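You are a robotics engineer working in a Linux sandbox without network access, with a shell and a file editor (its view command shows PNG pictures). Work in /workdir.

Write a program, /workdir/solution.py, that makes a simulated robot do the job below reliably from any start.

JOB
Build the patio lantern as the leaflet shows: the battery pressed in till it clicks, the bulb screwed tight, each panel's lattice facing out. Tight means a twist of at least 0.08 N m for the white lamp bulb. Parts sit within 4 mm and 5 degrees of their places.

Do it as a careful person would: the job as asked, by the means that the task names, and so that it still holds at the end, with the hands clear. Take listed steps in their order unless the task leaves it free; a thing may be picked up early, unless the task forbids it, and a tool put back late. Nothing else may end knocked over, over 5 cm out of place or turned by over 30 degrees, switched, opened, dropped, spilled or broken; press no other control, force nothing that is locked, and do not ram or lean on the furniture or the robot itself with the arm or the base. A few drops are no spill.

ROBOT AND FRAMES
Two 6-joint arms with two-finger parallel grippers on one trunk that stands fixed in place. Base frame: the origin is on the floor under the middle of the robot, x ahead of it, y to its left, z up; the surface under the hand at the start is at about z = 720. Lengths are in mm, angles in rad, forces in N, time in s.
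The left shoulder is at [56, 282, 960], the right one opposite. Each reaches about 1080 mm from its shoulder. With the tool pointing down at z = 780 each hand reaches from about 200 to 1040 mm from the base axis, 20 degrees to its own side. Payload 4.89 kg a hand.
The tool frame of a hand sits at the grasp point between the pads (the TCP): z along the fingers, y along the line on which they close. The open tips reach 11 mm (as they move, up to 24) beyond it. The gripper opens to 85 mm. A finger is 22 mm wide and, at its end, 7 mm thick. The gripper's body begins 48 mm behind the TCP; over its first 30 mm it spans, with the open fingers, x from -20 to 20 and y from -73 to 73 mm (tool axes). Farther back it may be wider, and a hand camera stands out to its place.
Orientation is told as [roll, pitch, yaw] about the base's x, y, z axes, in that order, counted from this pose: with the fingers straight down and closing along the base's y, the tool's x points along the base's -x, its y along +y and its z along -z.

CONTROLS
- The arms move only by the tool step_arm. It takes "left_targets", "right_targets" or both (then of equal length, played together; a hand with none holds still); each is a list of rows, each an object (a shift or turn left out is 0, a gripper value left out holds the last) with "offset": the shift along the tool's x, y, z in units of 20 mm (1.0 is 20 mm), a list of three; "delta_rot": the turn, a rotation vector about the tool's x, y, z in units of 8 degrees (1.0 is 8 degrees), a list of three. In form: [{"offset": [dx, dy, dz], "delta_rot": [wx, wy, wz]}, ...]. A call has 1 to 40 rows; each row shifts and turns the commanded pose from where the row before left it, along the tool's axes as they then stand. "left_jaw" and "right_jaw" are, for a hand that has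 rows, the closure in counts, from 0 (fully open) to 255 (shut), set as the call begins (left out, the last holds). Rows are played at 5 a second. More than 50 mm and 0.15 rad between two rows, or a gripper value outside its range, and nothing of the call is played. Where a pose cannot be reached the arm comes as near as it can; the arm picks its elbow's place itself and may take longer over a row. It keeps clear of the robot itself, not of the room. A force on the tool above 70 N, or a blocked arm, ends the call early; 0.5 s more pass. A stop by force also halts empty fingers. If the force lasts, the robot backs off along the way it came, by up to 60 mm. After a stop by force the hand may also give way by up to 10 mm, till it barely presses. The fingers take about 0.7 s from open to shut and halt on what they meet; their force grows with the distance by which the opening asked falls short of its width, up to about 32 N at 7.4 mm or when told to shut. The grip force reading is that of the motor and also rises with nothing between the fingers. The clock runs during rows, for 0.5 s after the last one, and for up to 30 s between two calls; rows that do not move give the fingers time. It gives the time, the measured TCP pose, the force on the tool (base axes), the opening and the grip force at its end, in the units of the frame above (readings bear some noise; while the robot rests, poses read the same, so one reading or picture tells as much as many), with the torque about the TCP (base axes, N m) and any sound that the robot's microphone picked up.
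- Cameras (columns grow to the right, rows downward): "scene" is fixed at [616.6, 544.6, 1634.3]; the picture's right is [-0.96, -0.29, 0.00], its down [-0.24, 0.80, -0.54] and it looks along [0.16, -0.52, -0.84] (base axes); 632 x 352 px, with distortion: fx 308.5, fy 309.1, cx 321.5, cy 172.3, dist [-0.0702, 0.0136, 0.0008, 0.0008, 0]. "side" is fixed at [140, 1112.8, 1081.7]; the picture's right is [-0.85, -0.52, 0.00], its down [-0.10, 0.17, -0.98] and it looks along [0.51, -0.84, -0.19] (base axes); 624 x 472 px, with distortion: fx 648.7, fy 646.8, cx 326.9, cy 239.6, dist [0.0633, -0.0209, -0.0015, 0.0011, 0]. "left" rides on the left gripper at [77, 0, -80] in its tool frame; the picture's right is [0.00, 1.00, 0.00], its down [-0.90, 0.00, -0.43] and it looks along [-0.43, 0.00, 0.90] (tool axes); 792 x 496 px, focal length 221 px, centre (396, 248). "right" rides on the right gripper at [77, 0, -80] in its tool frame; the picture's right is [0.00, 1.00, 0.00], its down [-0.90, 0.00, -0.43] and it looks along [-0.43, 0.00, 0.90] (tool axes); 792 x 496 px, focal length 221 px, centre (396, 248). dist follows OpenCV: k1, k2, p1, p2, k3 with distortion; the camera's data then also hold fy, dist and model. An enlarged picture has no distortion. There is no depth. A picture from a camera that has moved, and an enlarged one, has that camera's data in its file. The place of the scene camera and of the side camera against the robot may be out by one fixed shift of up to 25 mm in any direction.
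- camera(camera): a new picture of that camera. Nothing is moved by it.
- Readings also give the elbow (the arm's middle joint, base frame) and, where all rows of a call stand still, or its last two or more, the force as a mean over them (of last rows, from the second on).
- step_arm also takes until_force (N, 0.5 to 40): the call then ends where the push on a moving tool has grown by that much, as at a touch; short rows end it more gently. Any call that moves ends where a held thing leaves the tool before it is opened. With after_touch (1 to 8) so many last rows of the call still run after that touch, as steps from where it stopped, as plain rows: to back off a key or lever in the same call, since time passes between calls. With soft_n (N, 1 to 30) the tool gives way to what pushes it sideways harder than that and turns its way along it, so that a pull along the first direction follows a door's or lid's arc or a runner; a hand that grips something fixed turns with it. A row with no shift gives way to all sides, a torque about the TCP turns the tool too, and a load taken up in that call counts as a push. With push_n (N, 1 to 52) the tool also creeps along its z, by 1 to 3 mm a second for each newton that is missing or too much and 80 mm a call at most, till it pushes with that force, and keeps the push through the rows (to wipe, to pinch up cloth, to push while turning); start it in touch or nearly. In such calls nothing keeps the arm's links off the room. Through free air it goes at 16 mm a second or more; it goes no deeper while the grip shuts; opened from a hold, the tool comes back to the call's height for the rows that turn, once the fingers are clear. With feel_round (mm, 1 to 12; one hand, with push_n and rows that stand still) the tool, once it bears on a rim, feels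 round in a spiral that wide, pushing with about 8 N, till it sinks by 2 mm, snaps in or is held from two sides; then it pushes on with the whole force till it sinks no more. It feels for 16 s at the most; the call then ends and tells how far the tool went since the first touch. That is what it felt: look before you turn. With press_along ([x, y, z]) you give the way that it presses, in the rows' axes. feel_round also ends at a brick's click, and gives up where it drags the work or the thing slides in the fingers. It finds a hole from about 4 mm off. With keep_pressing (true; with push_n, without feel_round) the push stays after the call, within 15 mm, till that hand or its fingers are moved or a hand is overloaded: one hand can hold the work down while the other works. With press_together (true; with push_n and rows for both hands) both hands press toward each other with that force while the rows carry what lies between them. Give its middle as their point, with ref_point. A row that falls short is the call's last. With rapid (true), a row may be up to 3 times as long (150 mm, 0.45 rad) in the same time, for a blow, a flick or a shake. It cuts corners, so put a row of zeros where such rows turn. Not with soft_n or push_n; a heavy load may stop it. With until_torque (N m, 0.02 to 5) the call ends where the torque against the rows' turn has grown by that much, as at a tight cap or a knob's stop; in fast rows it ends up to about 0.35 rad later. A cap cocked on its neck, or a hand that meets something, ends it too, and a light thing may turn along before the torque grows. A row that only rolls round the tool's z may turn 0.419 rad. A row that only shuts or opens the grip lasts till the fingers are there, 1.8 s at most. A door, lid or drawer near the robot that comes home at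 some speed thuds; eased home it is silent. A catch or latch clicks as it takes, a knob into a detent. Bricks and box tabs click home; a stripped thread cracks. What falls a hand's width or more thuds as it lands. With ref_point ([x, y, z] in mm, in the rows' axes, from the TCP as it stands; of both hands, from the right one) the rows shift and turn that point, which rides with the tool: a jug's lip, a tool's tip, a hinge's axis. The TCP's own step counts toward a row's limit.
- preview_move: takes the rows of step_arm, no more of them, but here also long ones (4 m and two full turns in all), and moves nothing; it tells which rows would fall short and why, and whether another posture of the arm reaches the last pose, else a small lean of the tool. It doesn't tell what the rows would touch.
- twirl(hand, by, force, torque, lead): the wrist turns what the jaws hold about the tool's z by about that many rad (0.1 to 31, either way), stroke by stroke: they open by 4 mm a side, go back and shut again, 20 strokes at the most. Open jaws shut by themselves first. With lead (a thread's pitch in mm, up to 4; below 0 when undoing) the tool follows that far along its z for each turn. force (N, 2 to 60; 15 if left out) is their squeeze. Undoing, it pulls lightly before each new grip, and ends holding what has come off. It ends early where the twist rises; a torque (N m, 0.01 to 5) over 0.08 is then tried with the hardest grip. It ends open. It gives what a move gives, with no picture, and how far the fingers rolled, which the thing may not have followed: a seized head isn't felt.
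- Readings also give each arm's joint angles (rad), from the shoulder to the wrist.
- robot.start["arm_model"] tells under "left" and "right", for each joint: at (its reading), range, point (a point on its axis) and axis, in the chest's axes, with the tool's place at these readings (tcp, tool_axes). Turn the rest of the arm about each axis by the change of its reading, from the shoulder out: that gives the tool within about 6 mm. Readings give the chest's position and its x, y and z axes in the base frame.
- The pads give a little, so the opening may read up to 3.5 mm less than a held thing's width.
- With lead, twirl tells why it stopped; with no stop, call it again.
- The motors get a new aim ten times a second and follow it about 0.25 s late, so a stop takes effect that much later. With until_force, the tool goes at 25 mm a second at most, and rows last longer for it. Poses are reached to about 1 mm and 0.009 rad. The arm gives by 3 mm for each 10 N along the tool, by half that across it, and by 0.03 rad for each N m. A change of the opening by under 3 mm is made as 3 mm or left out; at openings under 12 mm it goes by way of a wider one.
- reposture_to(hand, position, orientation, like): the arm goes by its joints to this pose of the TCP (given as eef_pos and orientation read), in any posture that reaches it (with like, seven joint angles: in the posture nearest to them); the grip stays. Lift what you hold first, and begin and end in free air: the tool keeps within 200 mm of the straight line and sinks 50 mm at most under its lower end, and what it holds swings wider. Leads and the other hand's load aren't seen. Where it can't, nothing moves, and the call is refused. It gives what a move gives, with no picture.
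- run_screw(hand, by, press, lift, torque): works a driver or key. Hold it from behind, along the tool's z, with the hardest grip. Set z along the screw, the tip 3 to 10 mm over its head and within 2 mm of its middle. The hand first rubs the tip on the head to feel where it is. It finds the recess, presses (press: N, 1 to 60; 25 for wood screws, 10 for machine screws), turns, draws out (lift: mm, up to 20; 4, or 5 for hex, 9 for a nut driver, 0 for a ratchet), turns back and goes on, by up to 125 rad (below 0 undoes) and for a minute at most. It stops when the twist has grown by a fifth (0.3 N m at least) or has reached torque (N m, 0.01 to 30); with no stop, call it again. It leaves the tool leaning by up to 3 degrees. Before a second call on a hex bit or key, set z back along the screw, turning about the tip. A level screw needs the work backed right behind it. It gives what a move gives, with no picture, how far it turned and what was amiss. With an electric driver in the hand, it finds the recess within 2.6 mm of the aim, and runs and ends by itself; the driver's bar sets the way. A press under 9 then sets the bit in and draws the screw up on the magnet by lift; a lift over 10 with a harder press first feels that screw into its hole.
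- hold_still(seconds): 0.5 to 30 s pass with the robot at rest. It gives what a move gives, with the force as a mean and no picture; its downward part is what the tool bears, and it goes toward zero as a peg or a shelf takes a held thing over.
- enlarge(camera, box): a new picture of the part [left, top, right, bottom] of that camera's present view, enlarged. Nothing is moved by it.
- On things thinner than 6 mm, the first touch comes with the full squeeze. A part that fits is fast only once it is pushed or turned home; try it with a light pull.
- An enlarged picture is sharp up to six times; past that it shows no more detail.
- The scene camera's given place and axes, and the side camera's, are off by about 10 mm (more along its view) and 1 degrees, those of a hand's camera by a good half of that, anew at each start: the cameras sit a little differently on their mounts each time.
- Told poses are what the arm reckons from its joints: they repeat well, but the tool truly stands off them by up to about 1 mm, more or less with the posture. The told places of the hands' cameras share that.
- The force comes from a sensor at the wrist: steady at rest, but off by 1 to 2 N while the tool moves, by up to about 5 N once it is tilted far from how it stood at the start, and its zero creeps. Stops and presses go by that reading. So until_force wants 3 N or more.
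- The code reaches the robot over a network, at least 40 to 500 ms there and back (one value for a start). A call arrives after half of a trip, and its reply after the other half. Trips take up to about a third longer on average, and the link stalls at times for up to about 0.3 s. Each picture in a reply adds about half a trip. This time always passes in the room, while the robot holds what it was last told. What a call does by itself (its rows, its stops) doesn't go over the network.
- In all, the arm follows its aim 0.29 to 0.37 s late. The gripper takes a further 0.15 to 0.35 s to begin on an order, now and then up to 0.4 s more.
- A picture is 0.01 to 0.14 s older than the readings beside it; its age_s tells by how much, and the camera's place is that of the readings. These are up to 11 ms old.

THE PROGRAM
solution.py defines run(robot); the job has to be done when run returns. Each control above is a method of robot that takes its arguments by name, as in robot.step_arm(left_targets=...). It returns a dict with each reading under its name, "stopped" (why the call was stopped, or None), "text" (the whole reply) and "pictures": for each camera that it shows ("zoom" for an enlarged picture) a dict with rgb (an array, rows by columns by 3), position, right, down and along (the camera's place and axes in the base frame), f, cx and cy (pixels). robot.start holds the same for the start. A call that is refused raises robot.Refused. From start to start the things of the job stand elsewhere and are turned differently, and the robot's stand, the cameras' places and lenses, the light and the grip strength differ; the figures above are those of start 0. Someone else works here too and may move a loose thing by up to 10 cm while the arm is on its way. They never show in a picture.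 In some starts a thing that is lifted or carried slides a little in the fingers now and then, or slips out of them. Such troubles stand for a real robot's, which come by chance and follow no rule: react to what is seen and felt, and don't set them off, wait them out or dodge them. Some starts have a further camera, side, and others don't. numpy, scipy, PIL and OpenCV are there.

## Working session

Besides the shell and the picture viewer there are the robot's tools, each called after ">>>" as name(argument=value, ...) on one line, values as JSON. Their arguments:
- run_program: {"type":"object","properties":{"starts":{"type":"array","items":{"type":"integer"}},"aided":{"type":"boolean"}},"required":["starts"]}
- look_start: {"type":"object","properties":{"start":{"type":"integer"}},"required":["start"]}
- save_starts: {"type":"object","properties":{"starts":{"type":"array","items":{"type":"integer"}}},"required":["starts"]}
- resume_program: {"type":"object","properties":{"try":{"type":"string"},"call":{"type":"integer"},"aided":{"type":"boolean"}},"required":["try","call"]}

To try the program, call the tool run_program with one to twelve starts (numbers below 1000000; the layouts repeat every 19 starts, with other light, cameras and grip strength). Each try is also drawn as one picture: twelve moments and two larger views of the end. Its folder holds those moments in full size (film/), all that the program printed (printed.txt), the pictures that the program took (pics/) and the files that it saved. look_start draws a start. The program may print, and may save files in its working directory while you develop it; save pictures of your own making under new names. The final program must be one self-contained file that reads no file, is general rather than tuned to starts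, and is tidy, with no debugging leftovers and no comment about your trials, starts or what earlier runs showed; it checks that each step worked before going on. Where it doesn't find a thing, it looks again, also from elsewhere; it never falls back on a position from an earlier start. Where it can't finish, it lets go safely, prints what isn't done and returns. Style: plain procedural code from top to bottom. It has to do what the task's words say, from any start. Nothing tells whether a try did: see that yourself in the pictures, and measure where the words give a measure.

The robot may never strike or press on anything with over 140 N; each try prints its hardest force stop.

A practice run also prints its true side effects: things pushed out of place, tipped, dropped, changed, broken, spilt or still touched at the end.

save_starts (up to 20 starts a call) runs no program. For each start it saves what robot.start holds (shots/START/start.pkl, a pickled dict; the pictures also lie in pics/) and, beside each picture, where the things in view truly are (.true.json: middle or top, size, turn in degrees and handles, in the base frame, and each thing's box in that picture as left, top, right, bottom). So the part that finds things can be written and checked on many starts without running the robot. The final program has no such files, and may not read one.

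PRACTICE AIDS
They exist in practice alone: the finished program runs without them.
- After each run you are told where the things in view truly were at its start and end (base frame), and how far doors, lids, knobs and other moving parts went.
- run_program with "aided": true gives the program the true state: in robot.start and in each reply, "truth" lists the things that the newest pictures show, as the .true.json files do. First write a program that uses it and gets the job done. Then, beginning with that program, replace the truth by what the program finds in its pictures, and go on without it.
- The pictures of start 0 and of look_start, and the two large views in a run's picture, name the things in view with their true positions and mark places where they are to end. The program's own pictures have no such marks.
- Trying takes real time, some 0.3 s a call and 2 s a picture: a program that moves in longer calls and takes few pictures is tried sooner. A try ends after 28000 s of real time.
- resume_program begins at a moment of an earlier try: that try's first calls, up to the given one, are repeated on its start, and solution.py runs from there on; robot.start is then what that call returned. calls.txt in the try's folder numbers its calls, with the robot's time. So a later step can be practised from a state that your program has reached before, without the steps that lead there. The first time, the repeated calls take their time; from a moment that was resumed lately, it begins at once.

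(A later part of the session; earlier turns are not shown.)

```bash
cd /workdir && cat src/p3_vision.py
```

```text
# ---------------------------------------------------------------- the edges that things show

def edge(a, b):
    """Points along a straight edge, each followed by the edge's direction."""
    a, b = np.array(a, float), np.array(b, float)
    count = max(2, int(round(norm(b - a) ** 0.7 / 1.8)))
    along = (np.arange(count)[:, None] + 0.75) / (count + 0.5)
    return np.c_[a + (b - a) * along, np.tile((b - a) / norm(b - a), (count, 1))]


def corners_of(half_x, half_y, z, x=0.0, y=0.0):
    return [(x + i * half_x, y + j * half_y, z) for i, j in ((1, 1), (-1, 1), (-1, -1), (1, -1))]


def loop(corners):
    return np.vstack([edge(a, b) for a, b in zip(corners, corners[1:] + corners[:1])])


def struts(lower, upper):
    return np.vstack([edge(a, b) for a, b in zip(lower, upper)])


def block(half_x, half_y, bottom, top):
    lower, upper = corners_of(half_x, half_y, bottom), corners_of(half_x, half_y, top)
    return np.vstack([loop(lower), loop(upper), struts(lower, upper)])


def circle(radius, z, y=0.0, count=20):
    cos, sin = np.cos(np.arange(count) * 2 * np.pi / count), np.sin(np.arange(count) * 2 * np.pi / count)
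    return np.c_[radius * cos, y + radius * sin, np.full(count, z), -sin, cos, np.zeros(count)]


def carried(pose, edges):
    return np.c_[placed(pose, edges[:, :3]), edges[:, 3:] @ pose[:3, :3].T]


def post_end(z):
    """The outline of a post's end, with a groove in each side."""
    side = [((10, -10, z), (10, -2.8, z)), ((10, 2.8, z), (10, 10, z)), ((6, -2.8, z), (6, 2.8, z))]
    return np.vstack([carried(frame(z=turn), edge(a, b)) for turn in QUARTERS for a, b in side])


EDGES = {
    'base': np.vstack([loop(corners_of(78, 78, 30)), loop(corners_of(32.3, 13.3, 30, 0, -32)), circle(20, 36, 12)]
                      + [loop(corners_of(12.3, 12.3, 30, x, y)) for x in (-58, 58) for y in (-58, 58)]),
    'battery': block(29.7, 10.6, 0.3, 35.7),
    'post': np.vstack([post_end(0), post_end(156), struts(corners_of(10, 10, 0), corners_of(10, 10, 156))]),
    'panel': block(51.5, 2.15, 0, 139),
    'roof': np.vstack([loop(corners_of(82.7, 82.7, 16)), block(11.7, 11.7, 31.5, 55.8)]),
    'post holder': np.vstack([loop(corners_of(34.6, 125, z)) for z in (0, 35)]
                             + [loop(corners_of(11, 11, 35, 0, slot[1, 3])) for slot in SLOTS['post']]),
    'panel holder': np.vstack([loop(corners_of(66.2, 120.4, z)) for z in (0, 26.4)]
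                              + [loop(corners_of(55, 3.2, 26.4, 0, slot[1, 3])) for slot in SLOTS['panel']]),
    'leaflet': loop([(0, 210, 2), (0, -210, 2), (0, -210, 306), (0, 210, 306)]),
}


def bulb_edges(eye):
    """The bulb's contour as seen from a point in its own frame."""
    facing = frame(z=np.degrees(np.arctan2(eye[1], eye[0])))
    distance = max(np.hypot(eye[0], eye[1]), 1e-6)
    sides = []
    for radius, bottom, top in ((17, 0, 14), (18, 14, 56)):
        if distance > radius:
            x, y = radius ** 2 / distance, radius * np.sqrt(1 - (radius / distance) ** 2)
            sides += [edge((x, side * y, bottom), (x, side * y, top)) for side in (1, -1)]
    foot = circle(17, 0, count=24)
    foot = foot[(foot[:, 0] * distance > 17 ** 2) | (eye[2] < 0)]
    away = np.hypot(distance, eye[2] - 56)
    towards = frame((0, 0, 56), y=np.degrees(np.arctan2(distance, eye[2] - 56)))
    dome = carried(towards, circle(18 * np.sqrt(1 - (18 / away) ** 2), 18 ** 2 / away, count=32))
    return carried(facing, np.vstack(sides + [foot, dome[dome[:, 2] >= 56]]))


def edges_of(thing, eye):
    return carried(thing.pose, bulb_edges(placed(inv(thing.pose), eye[None])[0]) if thing.kind == 'bulb' else EDGES[thing.kind])


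def hand_boxes(opening):
    """The gripper as boxes in the tool's frame, for what it hides."""
    tip, half = tip_reach(opening), opening / 2
    boxes = [((0, 0, -64), (20, 30 + half / 2, 18)), ((0, 0, -190), (36, 40, 105))]
    for side in (1, -1):
        boxes += [((0, side * (half + 4), tip - 19), (12, 4.5, 20)), ((0, side * (half + 14), tip - 44), (15, 14, 26))]
    return boxes


def unhidden(cell, view, points, skip=None):
    """Which points a view shows past the things and the hands."""
    solids = [(thing.pose, SOLIDS[thing.kind]) for thing in cell.things if thing.on != 'lost' and thing is not skip]
    return free_run(solids + view.hands, points, view.pose[:3, 3]) == 1


def edges_seen(cell, view, thing):
    """The edges of a thing, and of what stands in it, that a view should show."""
    eye = view.pose[:3, 3]
    parts = []
    for part in [thing] + riders(cell, thing):
        edges = edges_of(part, eye)
        parts.append(edges[unhidden(cell, view, edges[:, :3], part if part.kind == 'bulb' else None)])
    edges = np.vstack(parts)
    rays = edges[:, :3] - eye
    crossing = norm(np.cross(rays, edges[:, 3:]), axis=1) > 0.08 * norm(rays, axis=1)
    return edges[crossing & in_picture(view, edges[:, :3])]


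# ---------------------------------------------------------------- pictures

WIDTH, HEIGHT, FOCAL = 792, 496, 221.1


def pixels(view, points):
    local = (points - view.pose[:3, 3]) @ view.pose[:3, :3]
    return view.centre + view.focal * local[..., :2] / np.maximum(local[..., 2:], 1e-3)


def values_at(view, image, points):
    column, row = np.clip(pixels(view, points), 0, np.array(image.shape[1::-1]) - 1).astype(int).T
    return image[row, column]


def in_picture(view, points):
    return values_at(view, view.usable, points) > 0


def sample(image, at):
    at = (at - 0.5).astype(np.float32)
    return cv2.remap(image, at[..., 0], at[..., 1], cv2.INTER_LINEAR)


def view_from(cell, hand, picture):
    pose = np.eye(4)
    pose[:3, :3] = Rotation.from_matrix(np.array([picture['right'], picture['down'], picture['along']]).T).as_matrix()
    pose[:3, 3] = picture['position']
    rgb = cv2.GaussianBlur(np.asarray(picture['rgb'], np.float32), (0, 0), 0.8)
    hands = [(tool_pose(cell, either), hand_boxes(opening_of(cell, either))) for either in SIDE]
    usable = np.pad(np.ones(np.subtract(rgb.shape[:2], 10), np.uint8), 5)
    return SimpleNamespace(hand=hand, hands=hands, rgb=rgb, usable=usable, pose=pose @ cell.mount_error[hand],
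                           focal=picture['f'], centre=np.array([picture['cx'], picture['cy']]), fields={})


def unexplained(cell, view, sought):
    """A view without the other things' edges, and without the patterned ones among them."""
    usable = view.usable.copy()
    for thing in besides(cell, sought):
        if thing.kind in ('leaflet', 'panel', 'post'):
            points = placed(thing.pose, outline(thing.kind))
            cv2.fillConvexPoly(usable, cv2.convexHull(np.int32(np.clip(pixels(view, points), -5000, 5000))), 0)
        points = edges_seen(cell, view, thing)[:, :3]
        for at, depth in zip(pixels(view, points), (points - view.pose[:3, 3]) @ view.pose[:3, 2]):
            cv2.circle(usable, (int(at[0]), int(at[1])), int(4 * view.focal / max(depth, 50)) + 1, 0, -1)
    return SimpleNamespace(**{**vars(view), 'usable': usable, 'fields': {}})


def picture_of(cell, hand, points, margin=15):
    """A hand's picture, enlarged to just hold these points and so many mm round them."""
    pose = tool_pose(cell, hand) @ MOUNT @ cell.mount_error[hand]
    whole = np.array([WIDTH, HEIGHT])
    camera = SimpleNamespace(pose=pose, focal=FOCAL, centre=whole / 2)
    spread = margin * np.vstack([np.eye(3), -np.eye(3)])
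    at = np.clip(pixels(camera, (points[:, None] + spread).reshape(-1, 3)), 0, whole)
    size = whole * np.clip((np.ptp(at, axis=0) / whole).max(), 1 / 6, 1)
    corner = np.clip((at.min(0) + at.max(0) - size) / 2, 0, whole - size)
    box = [int(value) for value in np.r_[corner, corner + size]]
    return view_from(cell, hand, cell.robot.enlarge(camera=hand, box=box)['pictures']['zoom'])


def edge_field(view, blur):
    """For each pixel, how plainly an edge runs within so many pixels, as the cosine and sine of its doubled angle."""
    if blur not in view.fields:
        light = view.rgb.mean(2, keepdims=True) + 25
        gx, gy = [cv2.Sobel(view.rgb, cv2.CV_32F, *order, scale=1 / 8) / light for order in ((1, 0), (0, 1))]
        doubled = np.dstack([(gy * gy - gx * gx).sum(2), -2 * (gx * gy).sum(2)])
        doubled *= view.usable[..., None] / (norm(doubled, axis=2, keepdims=True) + 0.05 ** 2)
        field = max(1.5, blur) * (cv2.GaussianBlur(doubled, (0, 0), blur) - 0.7 * cv2.GaussianBlur(doubled, (0, 0), 2.5 * blur))
        view.fields[blur] = field / np.hypot(1, norm(field, axis=2, keepdims=True))
    return view.fields[blur]


# ---------------------------------------------------------------- fitting things to pictures

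def scores(view, edges, poses, blur):
    """How well edges lie on the picture's when carried by each of these poses; blur is in mm."""
    total = np.zeros(len(poses), np.float32)
    if len(edges):
        depth = norm(placed(poses[::len(poses) // 50 + 1], edges[:, :3]).mean((0, 1)) - view.pose[:3, 3])
        field = edge_field(view, max(1.0, round(2 * blur * view.focal / depth) / 2))
        points, directions = np.float32(np.c_[edges[:, :3], np.ones(len(edges))].T), np.float32(edges[:, 3:].T)
        for first in range(0, len(poses), 1000):
            rows = np.float32(np.swapaxes(inv(view.pose)[:3] @ poses[first:first + 1000], 0, 1))
            (x, y, z), (dx, dy, dz) = rows @ points, rows[..., :3] @ directions
            x, y = x / z, y / z
            dx, dy = dx - x * dz, dy - y * dz
            u, v = [float(view.focal) * value + (float(centre) - 0.5) for value, centre in zip((x, y), view.centre)]
            found = cv2.remap(field, u, v, cv2.INTER_LINEAR)
            along = (found[..., 0] * (dx * dx - dy * dy) + found[..., 1] * 2 * dx * dy) / (dx * dx + dy * dy + 1e-6)
            total[first:first + 1000] = along.sum(1)
    return total


def combined(turns, shifts):
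    """Each of some poses followed by each of some shifts."""
    return shifted(np.repeat(turns, len(shifts), 0), np.tile(shifts, (len(turns), 1)))


def best_move(cell, views, thing, pivot, turns, shifts, blur=1.3):
    """Of some turns about a pivot and some shifts, the pair that brings a thing best onto the pictures."""
    moves = combined(pivot @ np.array(turns) @ inv(pivot), shifts)
    total = sum(scores(view, edges_seen(cell, view, thing), moves, blur) for view in views)
    return moves[np.argmax(total - 0.1 * np.tile(norm(shifts, axis=1), len(turns)))]


def nudge(cell, views, thing, *search):
    relocate(cell, thing, best_move(cell, views, thing, *search) @ thing.pose)


def match_edges(view, edges, reach):
    """For each edge point: the direction across it, how far that way the picture's edge lies, and mm per pixel."""
    points = edges[:, :3]
    across = np.cross(points - view.pose[:3, 3], edges[:, 3:])
    across /= norm(across, axis=1, keepdims=True)
    at = pixels(view, points)
    along = pixels(view, points + edges[:, 3:]) - at
    along /= norm(along, axis=1, keepdims=True)
    normal = np.c_[-along[:, 1], along[:, 0]]
    scale = 1 / ((pixels(view, points + across) - at) * normal).sum(1)
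    offsets = steps(16, 0.5)
    line_at = at[:, None] + offsets[:, None] * normal[:, None]
    profile = np.mean([sample(view.rgb, line_at + k * along[:, None]) for k in (-3, -1.5, 0, 1.5, 3)], 0)
    slope = norm(profile[:, 2:] - profile[:, :-2], axis=2)
    before, here, after = slope[:, :-2], slope[:, 1:-1], slope[:, 2:]
    contrast = here / (profile[:, 2:-2].mean(2) + 25)
    nearness = offsets[2:-2] / np.maximum(reach / abs(scale), 2)[:, None]
    merit = np.sqrt(contrast) * np.exp(-1.5 * nearness ** 2)
    merit *= (here > before) & (here >= after) & (contrast > 0.03) & (abs(nearness) < 1.3)
    best = np.arange(len(points)), merit.argmax(1)
    between = 0.25 * (before[best] - after[best]) / np.minimum(before[best] - 2 * here[best] + after[best], -1e-6)
    return across, np.where(merit[best] > 0, (offsets[2:-2][best[1]] + between) * scale, np.nan), abs(scale)


def refine(cell, views, movers):
    """Fits poses to the pictures' edges. A mover is a thing, a pivot, and its doubt in mm and degrees about that.

    All views but the first may give a little, as the two arms do not quite agree on where they are.
    """
    views = views[:1] + [SimpleNamespace(**vars(view)) for view in views[1:]]
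    things = [mover[0] for mover in movers]
    movers = movers + [(view, view.pose, (1, 1, 1, 0.2, 0.2, 0.1)) for view in views[1:]]
    doubt = np.concatenate([np.r_[spread[:3], np.radians(spread[3:])] for _, _, spread in movers])
    moved = np.zeros(len(doubt))
    for reach in (2.5, 2.0, 1.5, 1.0, 0.8):
        slopes, misses = [np.zeros((0, len(doubt)))], [np.zeros(0)]
        for view in views:
            for thing in things:
                edges = edges_seen(cell, view, thing)
                if len(edges):
                    across, miss, scale = match_edges(view, edges, reach)
                    blocks = [((mover is thing) - (mover is view)) * np.c_[
                        across @ pivot[:3, :3], np.cross(edges[:, :3] - pivot[:3, 3], across) @ pivot[:3, :3]]
                        for mover, pivot, _ in movers]
                    noise, found = 0.2 + 0.6 * scale, np.isfinite(miss)
                    slopes.append((np.hstack(blocks) * doubt / noise[:, None])[found])
                    misses.append((miss / noise)[found])
        slopes, misses, step = np.vstack(slopes), np.concatenate(misses), np.zeros(len(doubt))
        for _ in range(6):
            weights = 0.3 / (1 + ((misses - slopes @ step) / reach) ** 2) ** 2
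            step = np.linalg.solve((slopes.T * weights) @ slopes + np.eye(len(doubt)), (slopes.T * weights) @ misses - moved)
        moved += step
        for (mover, pivot, _), change in zip(movers, (step * doubt).reshape(-1, 6)):
            relocate(cell, mover, pivot @ screw(change) @ inv(pivot) @ mover.pose)
    return [agreement(cell, views, thing) for thing in things]


def edges_met(cell, views, thing):
    """How many of a thing's edge points the pictures show where they should be, and out of how many."""
    hits = count = 0
    for view in views:
        edges = edges_seen(cell, view, thing)
        if len(edges):
            _, miss, scale = match_edges(view, edges, 0.8)
            hits, count = hits + np.sum(abs(miss) < 0.4 + 0.8 * scale), count + len(edges)
    return hits, count


def agreement(cell, views, thing):
    hits, count = edges_met(cell, views, thing)
    return hits / max(count, 25)
```

```bash
cd /workdir && cat src/p3b_looking.py
```

```text
# ---------------------------------------------------------------- finding things

# The ways a thing can rest on the table, each with the turn about the vertical that leaves it looking alike.
RESTING = {
    'base': [(frame(), 90)],
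    'roof': [(frame(), 90)],
    'leaflet': [(frame(y=30), 360)],
    'post holder': [(frame(), 180)],
    'panel holder': [(frame(), 180)],
    'battery': [(frame((0, 18, 11), x=90), 180), (frame(), 180), (frame((-18, 0, 30), y=90), 180)],
    'bulb': [(frame((0, 37, 18), x=90), 180), (frame(), 5)],
    'post': [(frame((0, 78, 10), x=90), 180), (frame(), 90)],
    'panel': [(frame((0, 69.5, 2.15), x=90), 180)],
}
# Place, yaw and lean from which the left hand looks over the table; the right one's are mirrored.
LOOKOUTS = [((620, 200, 1230), 0, 8), ((850, 200, 1060), 0, 10), ((730, 420, 1120), -75, 5), ((520, 220, 1080), 0, 10)]
FAIR = 0.6


def tints(cell, view, points):
    """How much redder, brighter and bluer than the table the picture is at these points."""
    red, green, blue = np.log((values_at(view, view.rgb, points) + 8) / (cell.wood[view.hand] + 8)).T
    return red - green, green, blue - green


def table_seen(cell, view):
    """Notes the table's colour in a wide view and returns the points of that colour that join the table's middle."""
    spots = grid(np.arange(560, 900, 15.0), np.arange(-500, 500, 15.0), [TABLE])
    cell.wood[view.hand] = np.median(values_at(view, view.rgb, spots[in_picture(view, spots)]), 0)
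    xs, ys = np.arange(330, 1300, 3.0), np.arange(-800, 800, 3.0)
    spots = grid(xs, ys, [TABLE])
    redder, brighter, bluer = tints(cell, view, spots)
    wooden = in_picture(view, spots) & (abs(redder) < 0.1) & (brighter > -0.6) & (bluer < 0.1)
    wooden = cv2.morphologyEx(wooden.reshape(len(xs), -1).astype(np.uint8), cv2.MORPH_OPEN, np.ones((11, 11)))
    labels = cv2.connectedComponents(wooden)[1].ravel()
    middle = (labels > 0) & (abs(spots[:, 0] - 750) < 150) & (abs(spots[:, 1]) < 450)
    return spots[np.isin(labels, labels[middle]), :2]


def map_table(cell):
    """Notes the table's outline as the lines that bound it."""
    man_lookout(cell, LOOKOUTS[0])
    views = [view_from(cell, hand, cell.robot.camera(camera=hand)['pictures'][hand]) for hand in SIDE]
    corners = cv2.convexHull(np.float32(np.vstack([table_seen(cell, view) for view in views])))
    cell.table = ConvexHull(cv2.approxPolyDP(corners, 3, True)[:, 0]).equations


def likely_spots(cell, view, thing, height):
    """Free places on the table where the colour at that height could be the thing's."""
    step = 4.0 if thing.kind in ('battery', 'bulb', 'post') else 8.0
    spots = grid(np.arange(330, 1300, step), np.arange(-800, 800, step), [TABLE + height])
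    spots = spots[in_picture(view, spots) & (inside_table(cell, spots) > 0)]
    spots = spots[unhidden(cell, view, spots + 20 * UP)]
    redder, brighter, bluer = tints(cell, view, spots)
    spots = spots[{'battery': redder < -0.15, 'bulb': (brighter > 0) & (bluer > 0.04), 'post': brighter < -0.25}.get(
        thing.kind, np.ones(len(spots), bool))]
    return spots[gaps(spots, besides(cell, thing)) > 8] - (0, 0, height)


def candidates(cell, view, thing):
    """The poses on the table in which a thing's edges best suit a view, each after its merit."""
    found = []
    for attitude, period in RESTING[thing.kind]:
        relocate(cell, thing, attitude)
        edges = np.vstack([edges_of(part, np.array([0, 0, 2000.0])) for part in [thing] + riders(cell, thing)])
        edges = edges[(edges[:, 2] > 1) | (thing.kind == 'leaflet')]
        spots = likely_spots(cell, view, thing, 0 if thing.kind == 'leaflet' else middle_of(thing)[2])
        turns = [frame(z=yaw) for yaw in (steps(15, 2.5) if thing.kind == 'leaflet' else range(0, 360 if riders(cell, thing) else period, 5))]
        if len(spots):
            merits = scores(view, edges, combined(turns, spots), 3).reshape(len(turns), -1) / len(edges)
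            for _ in range(40):
                i, j = np.unravel_index(np.argmax(merits), merits.shape)
                near = combined([turns[i] @ frame(z=yaw) for yaw in steps(4, 1)], spots[j] + grid(steps(8, 2), steps(8, 2), [0]))
                finer = scores(view, edges, near, 1.5) / len(edges)
                found.append((finer.max(), near[np.argmax(finer)] @ attitude))
                merits[:, norm(spots - spots[j], axis=1) < 20] = -1
    return sorted(found, key=lambda entry: -entry[0])[:5]


def close_up(cell, hand, things, margin=15):
    parts = things + [rider for thing in things for rider in riders(cell, thing)]
    return picture_of(cell, hand, np.vstack([placed(part.pose, outline(part.kind)) for part in parts]), margin)


def fit_resting(cell, view, thing, reach, swing=6):
    """Fits a thing that rests within so many mm and degrees of its noted pose, and tells how well."""
    turns = [frame(z=yaw) for yaw in steps(swing, 1.5)]
    nudge(cell, [view], thing, frame(middle_of(thing)), turns, grid(steps(reach, 1.5), steps(reach, 1.5), [0]))
    doubt = (3, 3, 0.3, 0.05, 0.05, 3) if view.hand in cell.calibrated else (8, 8, 8, 1.5, 1.5, 3)
    return refine(cell, [view], [(thing, frame(middle_of(thing)), doubt)])[0]


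def turned_round(thing, angle):
    """A thing's pose turned about the vertical through its middle."""
    return frame(middle_of(thing), z=angle) @ frame(-middle_of(thing)) @ thing.pose


def best_of(cell, view, thing, poses, reach):
    """Fits a thing from each of these poses, keeps the best fit and tells how good it is."""
    fits = []
    for pose in poses:
        relocate(cell, thing, pose)
        fits.append((fit_resting(cell, view, thing, reach), thing.pose))
    merit, pose = max(fits, key=lambda fit: fit[0])
    relocate(cell, thing, pose)
    return merit


def right_way_round(cell, view, thing):
    turns = {'base': QUARTERS, 'bulb': (0, 180), 'panel holder': (0, 180)}.get(thing.kind, (0,))
    return best_of(cell, view, thing, [turned_round(thing, turn) for turn in turns], 9)


def face_shown(view, thing, across, levels):
    """Which broad side of a thing is turned to a view, and a grid of points on it; None if seen too flat."""
    eye = placed(inv(thing.pose), view.pose[None, :3, 3])[0] - centre_of(thing.kind)
    if abs(eye[1]) < 0.25 * norm(eye):
        return 0, None
    side = np.sign(eye[1])
    return side, placed(thing.pose, grid(across, [side * SOLIDS[thing.kind][0][1][1]], levels))


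def lattice_vote(cell, view, panel):
    """1 if a view shows the lattice on the side where it is noted, -1 if on the other, else 0."""
    side, points = face_shown(view, panel, steps(40, 2), np.arange(36, 124, 2.0))
    if side:
        rows = [points + rise * panel.pose[:3, 2] for rise in (-6, 0, 6)]
        shown = np.all([in_picture(view, row) & unhidden(cell, view, row) for row in rows], 0)
        if shown.sum() > 200:
            below, here, above = [tints(cell, view, row[shown])[1] for row in rows]
            barred = np.percentile(abs(here - (below + above) / 2), 60) > 0.06
            return -side if barred else side
    return 0


def label_vote(view, battery):
    """Positive if a view shows the battery's large lettering toward its noted top, negative if toward its foot."""
    levels = np.r_[np.arange(5, 12), np.arange(25, 32)]
    side, points = face_shown(view, battery, steps(24, 0.5), levels)
    if not side:
        return 0
    rows = values_at(view, view.rgb, points)[:, 0].reshape(-1, len(levels))
    lower, upper = cv2.GaussianBlur(rows, (1, 0), 0, sigmaY=1.5).std(0).reshape(2, -1).mean(1)
    return upper - lower


def tell_sides(cell, views, thing):
    """Settles what the edges leave open: a battery's top, and a panel's lattice side."""
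    if thing.kind == 'battery' and sum(label_vote(view, thing) for view in views) < 0:
        thing.pose = upended(thing.kind, thing.pose)
    for panel in [thing] + riders(cell, thing):
        if panel.kind == 'panel' and sum(lattice_vote(cell, view, panel) for view in views) < 0:
            panel.pose = panel.pose @ frame(z=180)


def search(cell, views, thing):
    """Looks for a lost thing all over the table, and takes a close-up to bear it out."""
    last, ranked = thing.pose, []
    masked = [unexplained(cell, view, thing) for view in views]
    found = [(view, *entry) for view in masked for entry in candidates(cell, view, thing)]
    thing.on = None
    for view, merit, pose in found:
        relocate(cell, thing, pose)
        right_way_round(cell, view, thing)
        hits, count = edges_met(cell, [view], thing)
        ranked.append((merit + hits / (count + 20), view.hand, thing.pose))
    for _, hand, pose in sorted(ranked, key=lambda entry: -entry[0])[:2]:
        relocate(cell, thing, pose)
        view = close_up(cell, hand, [thing], 20)
        if right_way_round(cell, view, thing) > FAIR:
            tell_sides(cell, [view] + views, thing)
            return
    thing.on = 'lost'
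    relocate(cell, thing, last)


def turns_about(vectors):
    """Poses for a stack of rotation vectors in degrees."""
    poses = np.tile(np.eye(4), (len(vectors), 1, 1))
    poses[:, :3, :3] = Rotation.from_rotvec(np.radians(vectors)).as_matrix()
    return poses


def tumbles(kind, dice, count):
    """Ways in which a fallen part may be turned about its middle: flat on a side, or tipped up from there."""
    sides = np.array([shifted(attitude, -attitude[:3, 3]) for attitude, _ in RESTING[kind]])
    spin = np.where(dice.random(count) < 0.7, 90 * dice.integers(0, 4, count), dice.uniform(0, 360, count))
    tip = np.where(dice.random(count) < 0.3, 0, np.minimum(abs(dice.normal(0, 42, count)), 90))
    turns = [turns_about(np.outer(angles, axis)) for angles, axis in ((dice.uniform(0, 360, count), UP), (tip, (1, 0, 0)), (spin, UP))]
    return turns[0] @ turns[1] @ turns[2] @ sides[dice.integers(0, len(sides), count)]


def niches(cell, thing):
    """The free seats and holder slots into which a part may have dropped."""
    hosts = [(the(cell, 'base'), SEATS)] + [(holder, SLOTS) for holder in all_of(cell, thing.kind + ' holder')]
    return np.array([host.pose @ seat for host, seats in hosts for seat in free_seats(cell, thing, host, seats[thing.kind])])


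def fallen_poses(cell, views, thing, spot):
    """The poses in which a part best suits the views, resting on whatever is there round a spot or stuck in a niche."""
    dice, centre, ticks = np.random.default_rng(thing.tries), centre_of(thing.kind), steps(360, 3)
    ground = heights(cell, spot + grid(ticks, ticks, [0]), besides(cell, thing)).reshape(len(ticks), -1)
    ground = cv2.erode(ground, np.ones((3, 3)))
    corners = outline(thing.kind) - centre
    edges = edges_of(SimpleNamespace(kind=thing.kind, pose=frame(-centre)), np.array([0, 2000.0, 0]))
    edges = edges[dice.permutation(len(edges))[:48]]

    def aloft(poses):
        points = placed(poses, corners)
        cells = np.clip(np.rint((points[..., :2] - spot[:2] - ticks[0]) / 3).astype(int), 0, len(ticks) - 1)
        return (points[..., 2] - ground[cells[..., 0], cells[..., 1]]).min(1)

    def best(poses, blur, count, sunk):
        for part in np.array_split(poses, len(poses) // 5000 + 1):
            rise = aloft(part)
            part[:, 2, 3] += np.clip(rise, -sunk, 0) - rise
        merits = sum(scores(view, edges, poses, blur) for view in views).reshape(count, -1)
        return poses.reshape(count, -1, 4, 4)[np.arange(count), merits.argmax(1)], merits.max(1)

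    def climb(poses, stages, sunk):
        poses, merits = best(poses, stages[0][2], len(poses), sunk)
        for count, tries, blur in stages:
            poses = np.repeat(poses[np.argsort(-merits)[:count]], tries, 0)
            jolts = dice.normal(0, blur, (len(poses), 6)) * (np.arange(len(poses)) % tries > 0)[:, None]
            poses, merits = best(shifted(poses @ turns_about(1.2 * jolts[:, 3:]), jolts[:, :3]), blur, count, max(sunk, 25 - 5 * blur))
        kept = []
        for pose in poses[np.argsort(-merits)]:
            if all(norm(pose[:3, 3] - other[:3, 3]) > 6 for other in kept):
                kept.append(pose)
        return [pose @ frame(-centre) for pose in kept]

    stages = ((3000, 12, 5), (1500, 24, 4), (700, 40, 3), (300, 80, 2), (150, 150, 1.5), (80, 200, 1))
    loose = shifted(tumbles(thing.kind, dice, 400000), spot + dice.normal(0, 85, (400000, 3)) * (1, 1, 0))
    stuck = dice.permutation(np.repeat(niches(cell, thing), 20000, 0))[:20000]
    stuck = stuck @ turns_about(dice.normal(0, 5, (20000, 3)) * (1, 1, 0.2)) @ frame(centre)
    return climb(loose, stages, 0)[:10] + climb(stuck, stages[3:], 140)[:4]


def locate(cell, views, thing, spot):
    """Notes the pose round a spot that the views bear out best for a lost part, if there is one."""
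    views, fits = [unexplained(cell, view, thing) for view in views], [(0, thing.pose)]
    poses = fallen_poses(cell, views, thing, spot)
    if thing.kind == 'bulb':
        poses += [upended('bulb', pose) for pose in poses]
    thing.on = None
    for pose in poses:
        thing.pose = pose
        refine(cell, views, [(thing, frame(middle_of(thing)), (3, 3, 3, 3, 3, 3))])
        hits, count = edges_met(cell, views, thing)
        fits.append((hits - FAIR * count - 10, thing.pose))
    merit, thing.pose = max(fits, key=lambda fit: fit[0])
    thing.on = None if merit > 0 else 'lost'


def look_round(cell, thing):
    """Looks for a lost part from several sides, all round the place where it was last."""
    hand, last, spot = cell.hand, thing.pose, middle_of(thing) * (1, 1, 0) + (TABLE + 50) * UP
    park(cell, OTHER[hand])
    views = []
    for yaw, lean, height in ((-70, 25, 1020), (0, 28, 1020), (70, 25, 1020), (0, -5, 1060)):
        tool = vantage(cell, hand, spot, yaw * SIDE[hand], lean, height)
        if tool is not None:
            travel(cell, hand, tool)
            views.append(picture_of(cell, hand, spot[None], 220))
    if views:
        locate(cell, views, thing, spot)
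    if thing.on is None:
        # A part that toppled has its foot toward the place where it came down.
        toppled = norm(thing.pose[:2, 3] - last[:2, 3]) > norm(upended(thing.kind, thing.pose)[:2, 3] - last[:2, 3])
        if thing.kind in SLOTS and (thing.pose[2, 2] < 0 if abs(thing.pose[2, 2]) > 0.6 else toppled):
            thing.pose = upended(thing.kind, thing.pose)
        tell_sides(cell, views + [close_up(cell, hand, [thing])], thing)


def man_lookout(cell, lookout):
    (x, y, z), yaw, lean = lookout
    for hand, side in SIDE.items():
        travel(cell, hand, pointing((x, y * side, z), yaw * side, lean))


def find(cell, things, hands=tuple(SIDE)):
    """Looks round where a part was last, and then over the table from one lookout after the other."""
    for thing in things:
        if thing.kind in SEATS and thing.pose[2, 3] > 0 and not held_by(cell, cell.hand):
            look_round(cell, thing)
    for lookout in LOOKOUTS:
        missing = [thing for thing in things if thing.on == 'lost']
        if missing:
            man_lookout(cell, lookout)
            field = grid((460, 1000), (-180, 560), (TABLE, TABLE + 160))
            views = [picture_of(cell, hand, field * (1, SIDE[hand], 1)) for hand in hands]
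            for thing in missing:
                search(cell, views, thing)
    missing = [thing.kind for thing in things if thing.on == 'lost']
    if missing:
        raise Setback(f'the {" and the ".join(missing)} cannot be seen anywhere')


def vantage(cell, hand, point, yaw, lean, height):
    """The pose of that turn and height from which a hand best sees a point, or None."""
    camera = pointing((0, 0, height), yaw, lean) @ MOUNT
    sight = camera[:3, :3] @ (0, -0.25, 1)
    ideal = pointing(point - camera[:3, 3] - sight * (point[2] - camera[2, 3]) / sight[2] + (0, 0, height), yaw, lean)
    shifts = np.array(sorted(grid(steps(160, 20), steps(160, 20), [0]), key=norm))
    tools = shifted(np.tile(ideal, (len(shifts), 1, 1)), shifts)
    fine = reachable(hand, tools, 0.15) & (room(cell, hand, tools, 85) > 30)
    return tools[np.argmax(fine)] if fine.any() else None


def solve_mount(sightings, base_pose):
    """The camera's mounting error and the base's pose that explain some sightings, and the worst miss in mm.

    A sighting is the camera's told pose and the base's pose as seen from the camera.
    """
    points = np.array(corners_of(78, 78, 30))
    start = frame((*base_pose[:2, 3], TABLE), z=heading(base_pose))
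    doubt = np.r_[4, 4, 9, np.radians([0.7] * 3), 30, 30, 0.3, np.radians([0.02, 0.02, 5])]

    def misses(unknown):
        error, pose = screw(unknown[:6] * doubt[:6]), start @ screw(unknown[6:] * doubt[6:])
        seen = np.array([placed(sighting, points) for _, sighting in sightings])
        expected = np.array([placed(inv(told @ error) @ pose, points) for told, _ in sightings])
        return expected[..., :2] / expected[..., 2:] * seen[..., 2:] - seen[..., :2]

    def residuals(unknown):
        shifts = misses(unknown).mean(1, keepdims=True)
        return np.r_[((misses(unknown) - shifts) / 0.12).ravel(), (shifts / 0.5).ravel(), unknown]

    unknown = least_squares(residuals, np.zeros(12)).x
    return screw(unknown[:6] * doubt[:6]), start @ screw(unknown[6:] * doubt[6:]), abs(misses(unknown)).max()


def calibrate(cell, hand):
    """Works out how a hand's camera really sits, by looking at the base from all round."""
    base, sightings = the(cell, 'base'), []
    base.on = 'lost'
    find(cell, [base], [hand])
    take_hand(cell, hand)
    for yaw, lean, height in ((0, 20, 1100), (-65, 0, 960), (-130, 10, 990), (0, -10, 960), (65, 10, 960), (130, -10, 1020)):
        tool = vantage(cell, hand, middle_of(base), yaw * SIDE[hand], lean, height)
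        if tool is None:
            continue
        travel(cell, hand, tool)
        view, before = close_up(cell, hand, [base], 25), base.pose
        merit = best_of(cell, view, base, [raised(before, rise) for rise in steps(12, 4)], 18)
        sighting = view.pose @ inv(cell.mount_error[hand]), inv(view.pose) @ base.pose
        error, base.pose, worst = solve_mount(sightings + [sighting], base.pose)
        if merit > 0.75 and worst < 1.8:
            sightings.append(sighting)
            cell.mount_error[hand] = error
        else:
            base.pose = before
    if len(sightings) < 4:
        raise Setback(f'the {hand} camera did not get a good look at the base')
    cell.calibrated.add(hand)


def survey(cell):
    """Finds the table and everything on it, but for parts that were lost on the way to their seats."""
    for hand in SIDE:
        if hand not in cell.calibrated:
            if not cell.wood:
                map_table(cell)
            calibrate(cell, hand)
            if len(cell.calibrated) == 2:
                map_table(cell)
    find(cell, [thing for thing in cell.things if thing.on == 'lost' and not thing.tries])


def look_at(cell, hand, thing, reach=12, swing=6):
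    """Fits a resting thing anew from where the hand is; what is not there any more counts as lost."""
    missing = thing.on or thing
    view = close_up(cell, hand, [missing], 20)
    if fit_resting(cell, view, missing, reach, swing) > FAIR:
        if thing is missing:
            return
        nudge(cell, [view], thing, thing.pose, [frame(x=lean) for lean in steps(7, 0.5)], np.zeros((1, 3)))
        if refine(cell, [view], [(thing, thing.pose, (1, 1, 0.3, 1, 1, 3))])[0] > FAIR:
            return
        missing = thing
    missing.on = 'lost'
    raise Setback(f'the {missing.kind} is not where it was')


def look_with_both(cell, hand, thing, host, pivot, doubt, turns, shifts):
    """Fits a part, and the thing that it goes into, to both hands' pictures; tells how well for each.

    The other hand's view is first brought into line with this hand's, on whichever of the two this hand sees well.
    """
    own, other = views = [close_up(cell, either, [thing, host or thing]) for either in (hand, OTHER[hand])]
    sideways = grid(steps(6, 1), steps(6, 1), [0])
    searches = [(host, frame(), [frame()], sideways), (thing, pivot, turns, shifts, 1.0)][not host:]
    if host:
        searches = searches if len(edges_seen(cell, own, host)) > 60 else searches[::-1]
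        nudge(cell, [own], *searches[0])
        slip = best_move(cell, [other], searches[0][0], frame(), [frame()], sideways @ other.pose[:3, :3].T)
        other.pose = inv(slip) @ other.pose
    nudge(cell, views, *searches[-1])
    merits = refine(cell, views, [(thing, pivot, doubt)] + ([(host, host.pose, (1.5, 1.5, 0.5, 0.05, 0.05, 0.7))] if host else []))
    if thing.kind == 'panel' and merits[0] > FAIR:
        tell_sides(cell, views, thing)
    return merits


def look_at_load(cell, hand, thing, host=None):
    """Measures how a part sits in the fingers, and where that is against the thing it goes into."""
    tool, before = tool_pose(cell, hand), thing.pose
    swing, aside = {'bulb': (0, 3), 'panel': (7.5, 9)}.get(thing.kind, (6, 3))
    turns, shifts = [frame(y=turn) for turn in steps(swing, 1.5)], grid(steps(aside, 1), steps(2, 1), np.arange(-7, 21))
    doubt = (2, 0.8, 2, 0.6, 0.5 + swing / 3, 1)
    merits = look_with_both(cell, hand, thing, host, tool, doubt, turns, shifts @ tool[:3, :3].T)
    if merits[0] < 0.45:
        thing.pose = before
        raise Setback(f'the {thing.kind} is not seen well in the fingers')
    thing.grip = inv(thing.pose) @ tool
    if host and merits[1] < 0.45:
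        host.on = 'lost'
        raise Setback(f'the {host.kind} is not where it was')
    if apart(before, thing.pose)[1] > 90:
        raise Setback('the lattice faces the other way')
```

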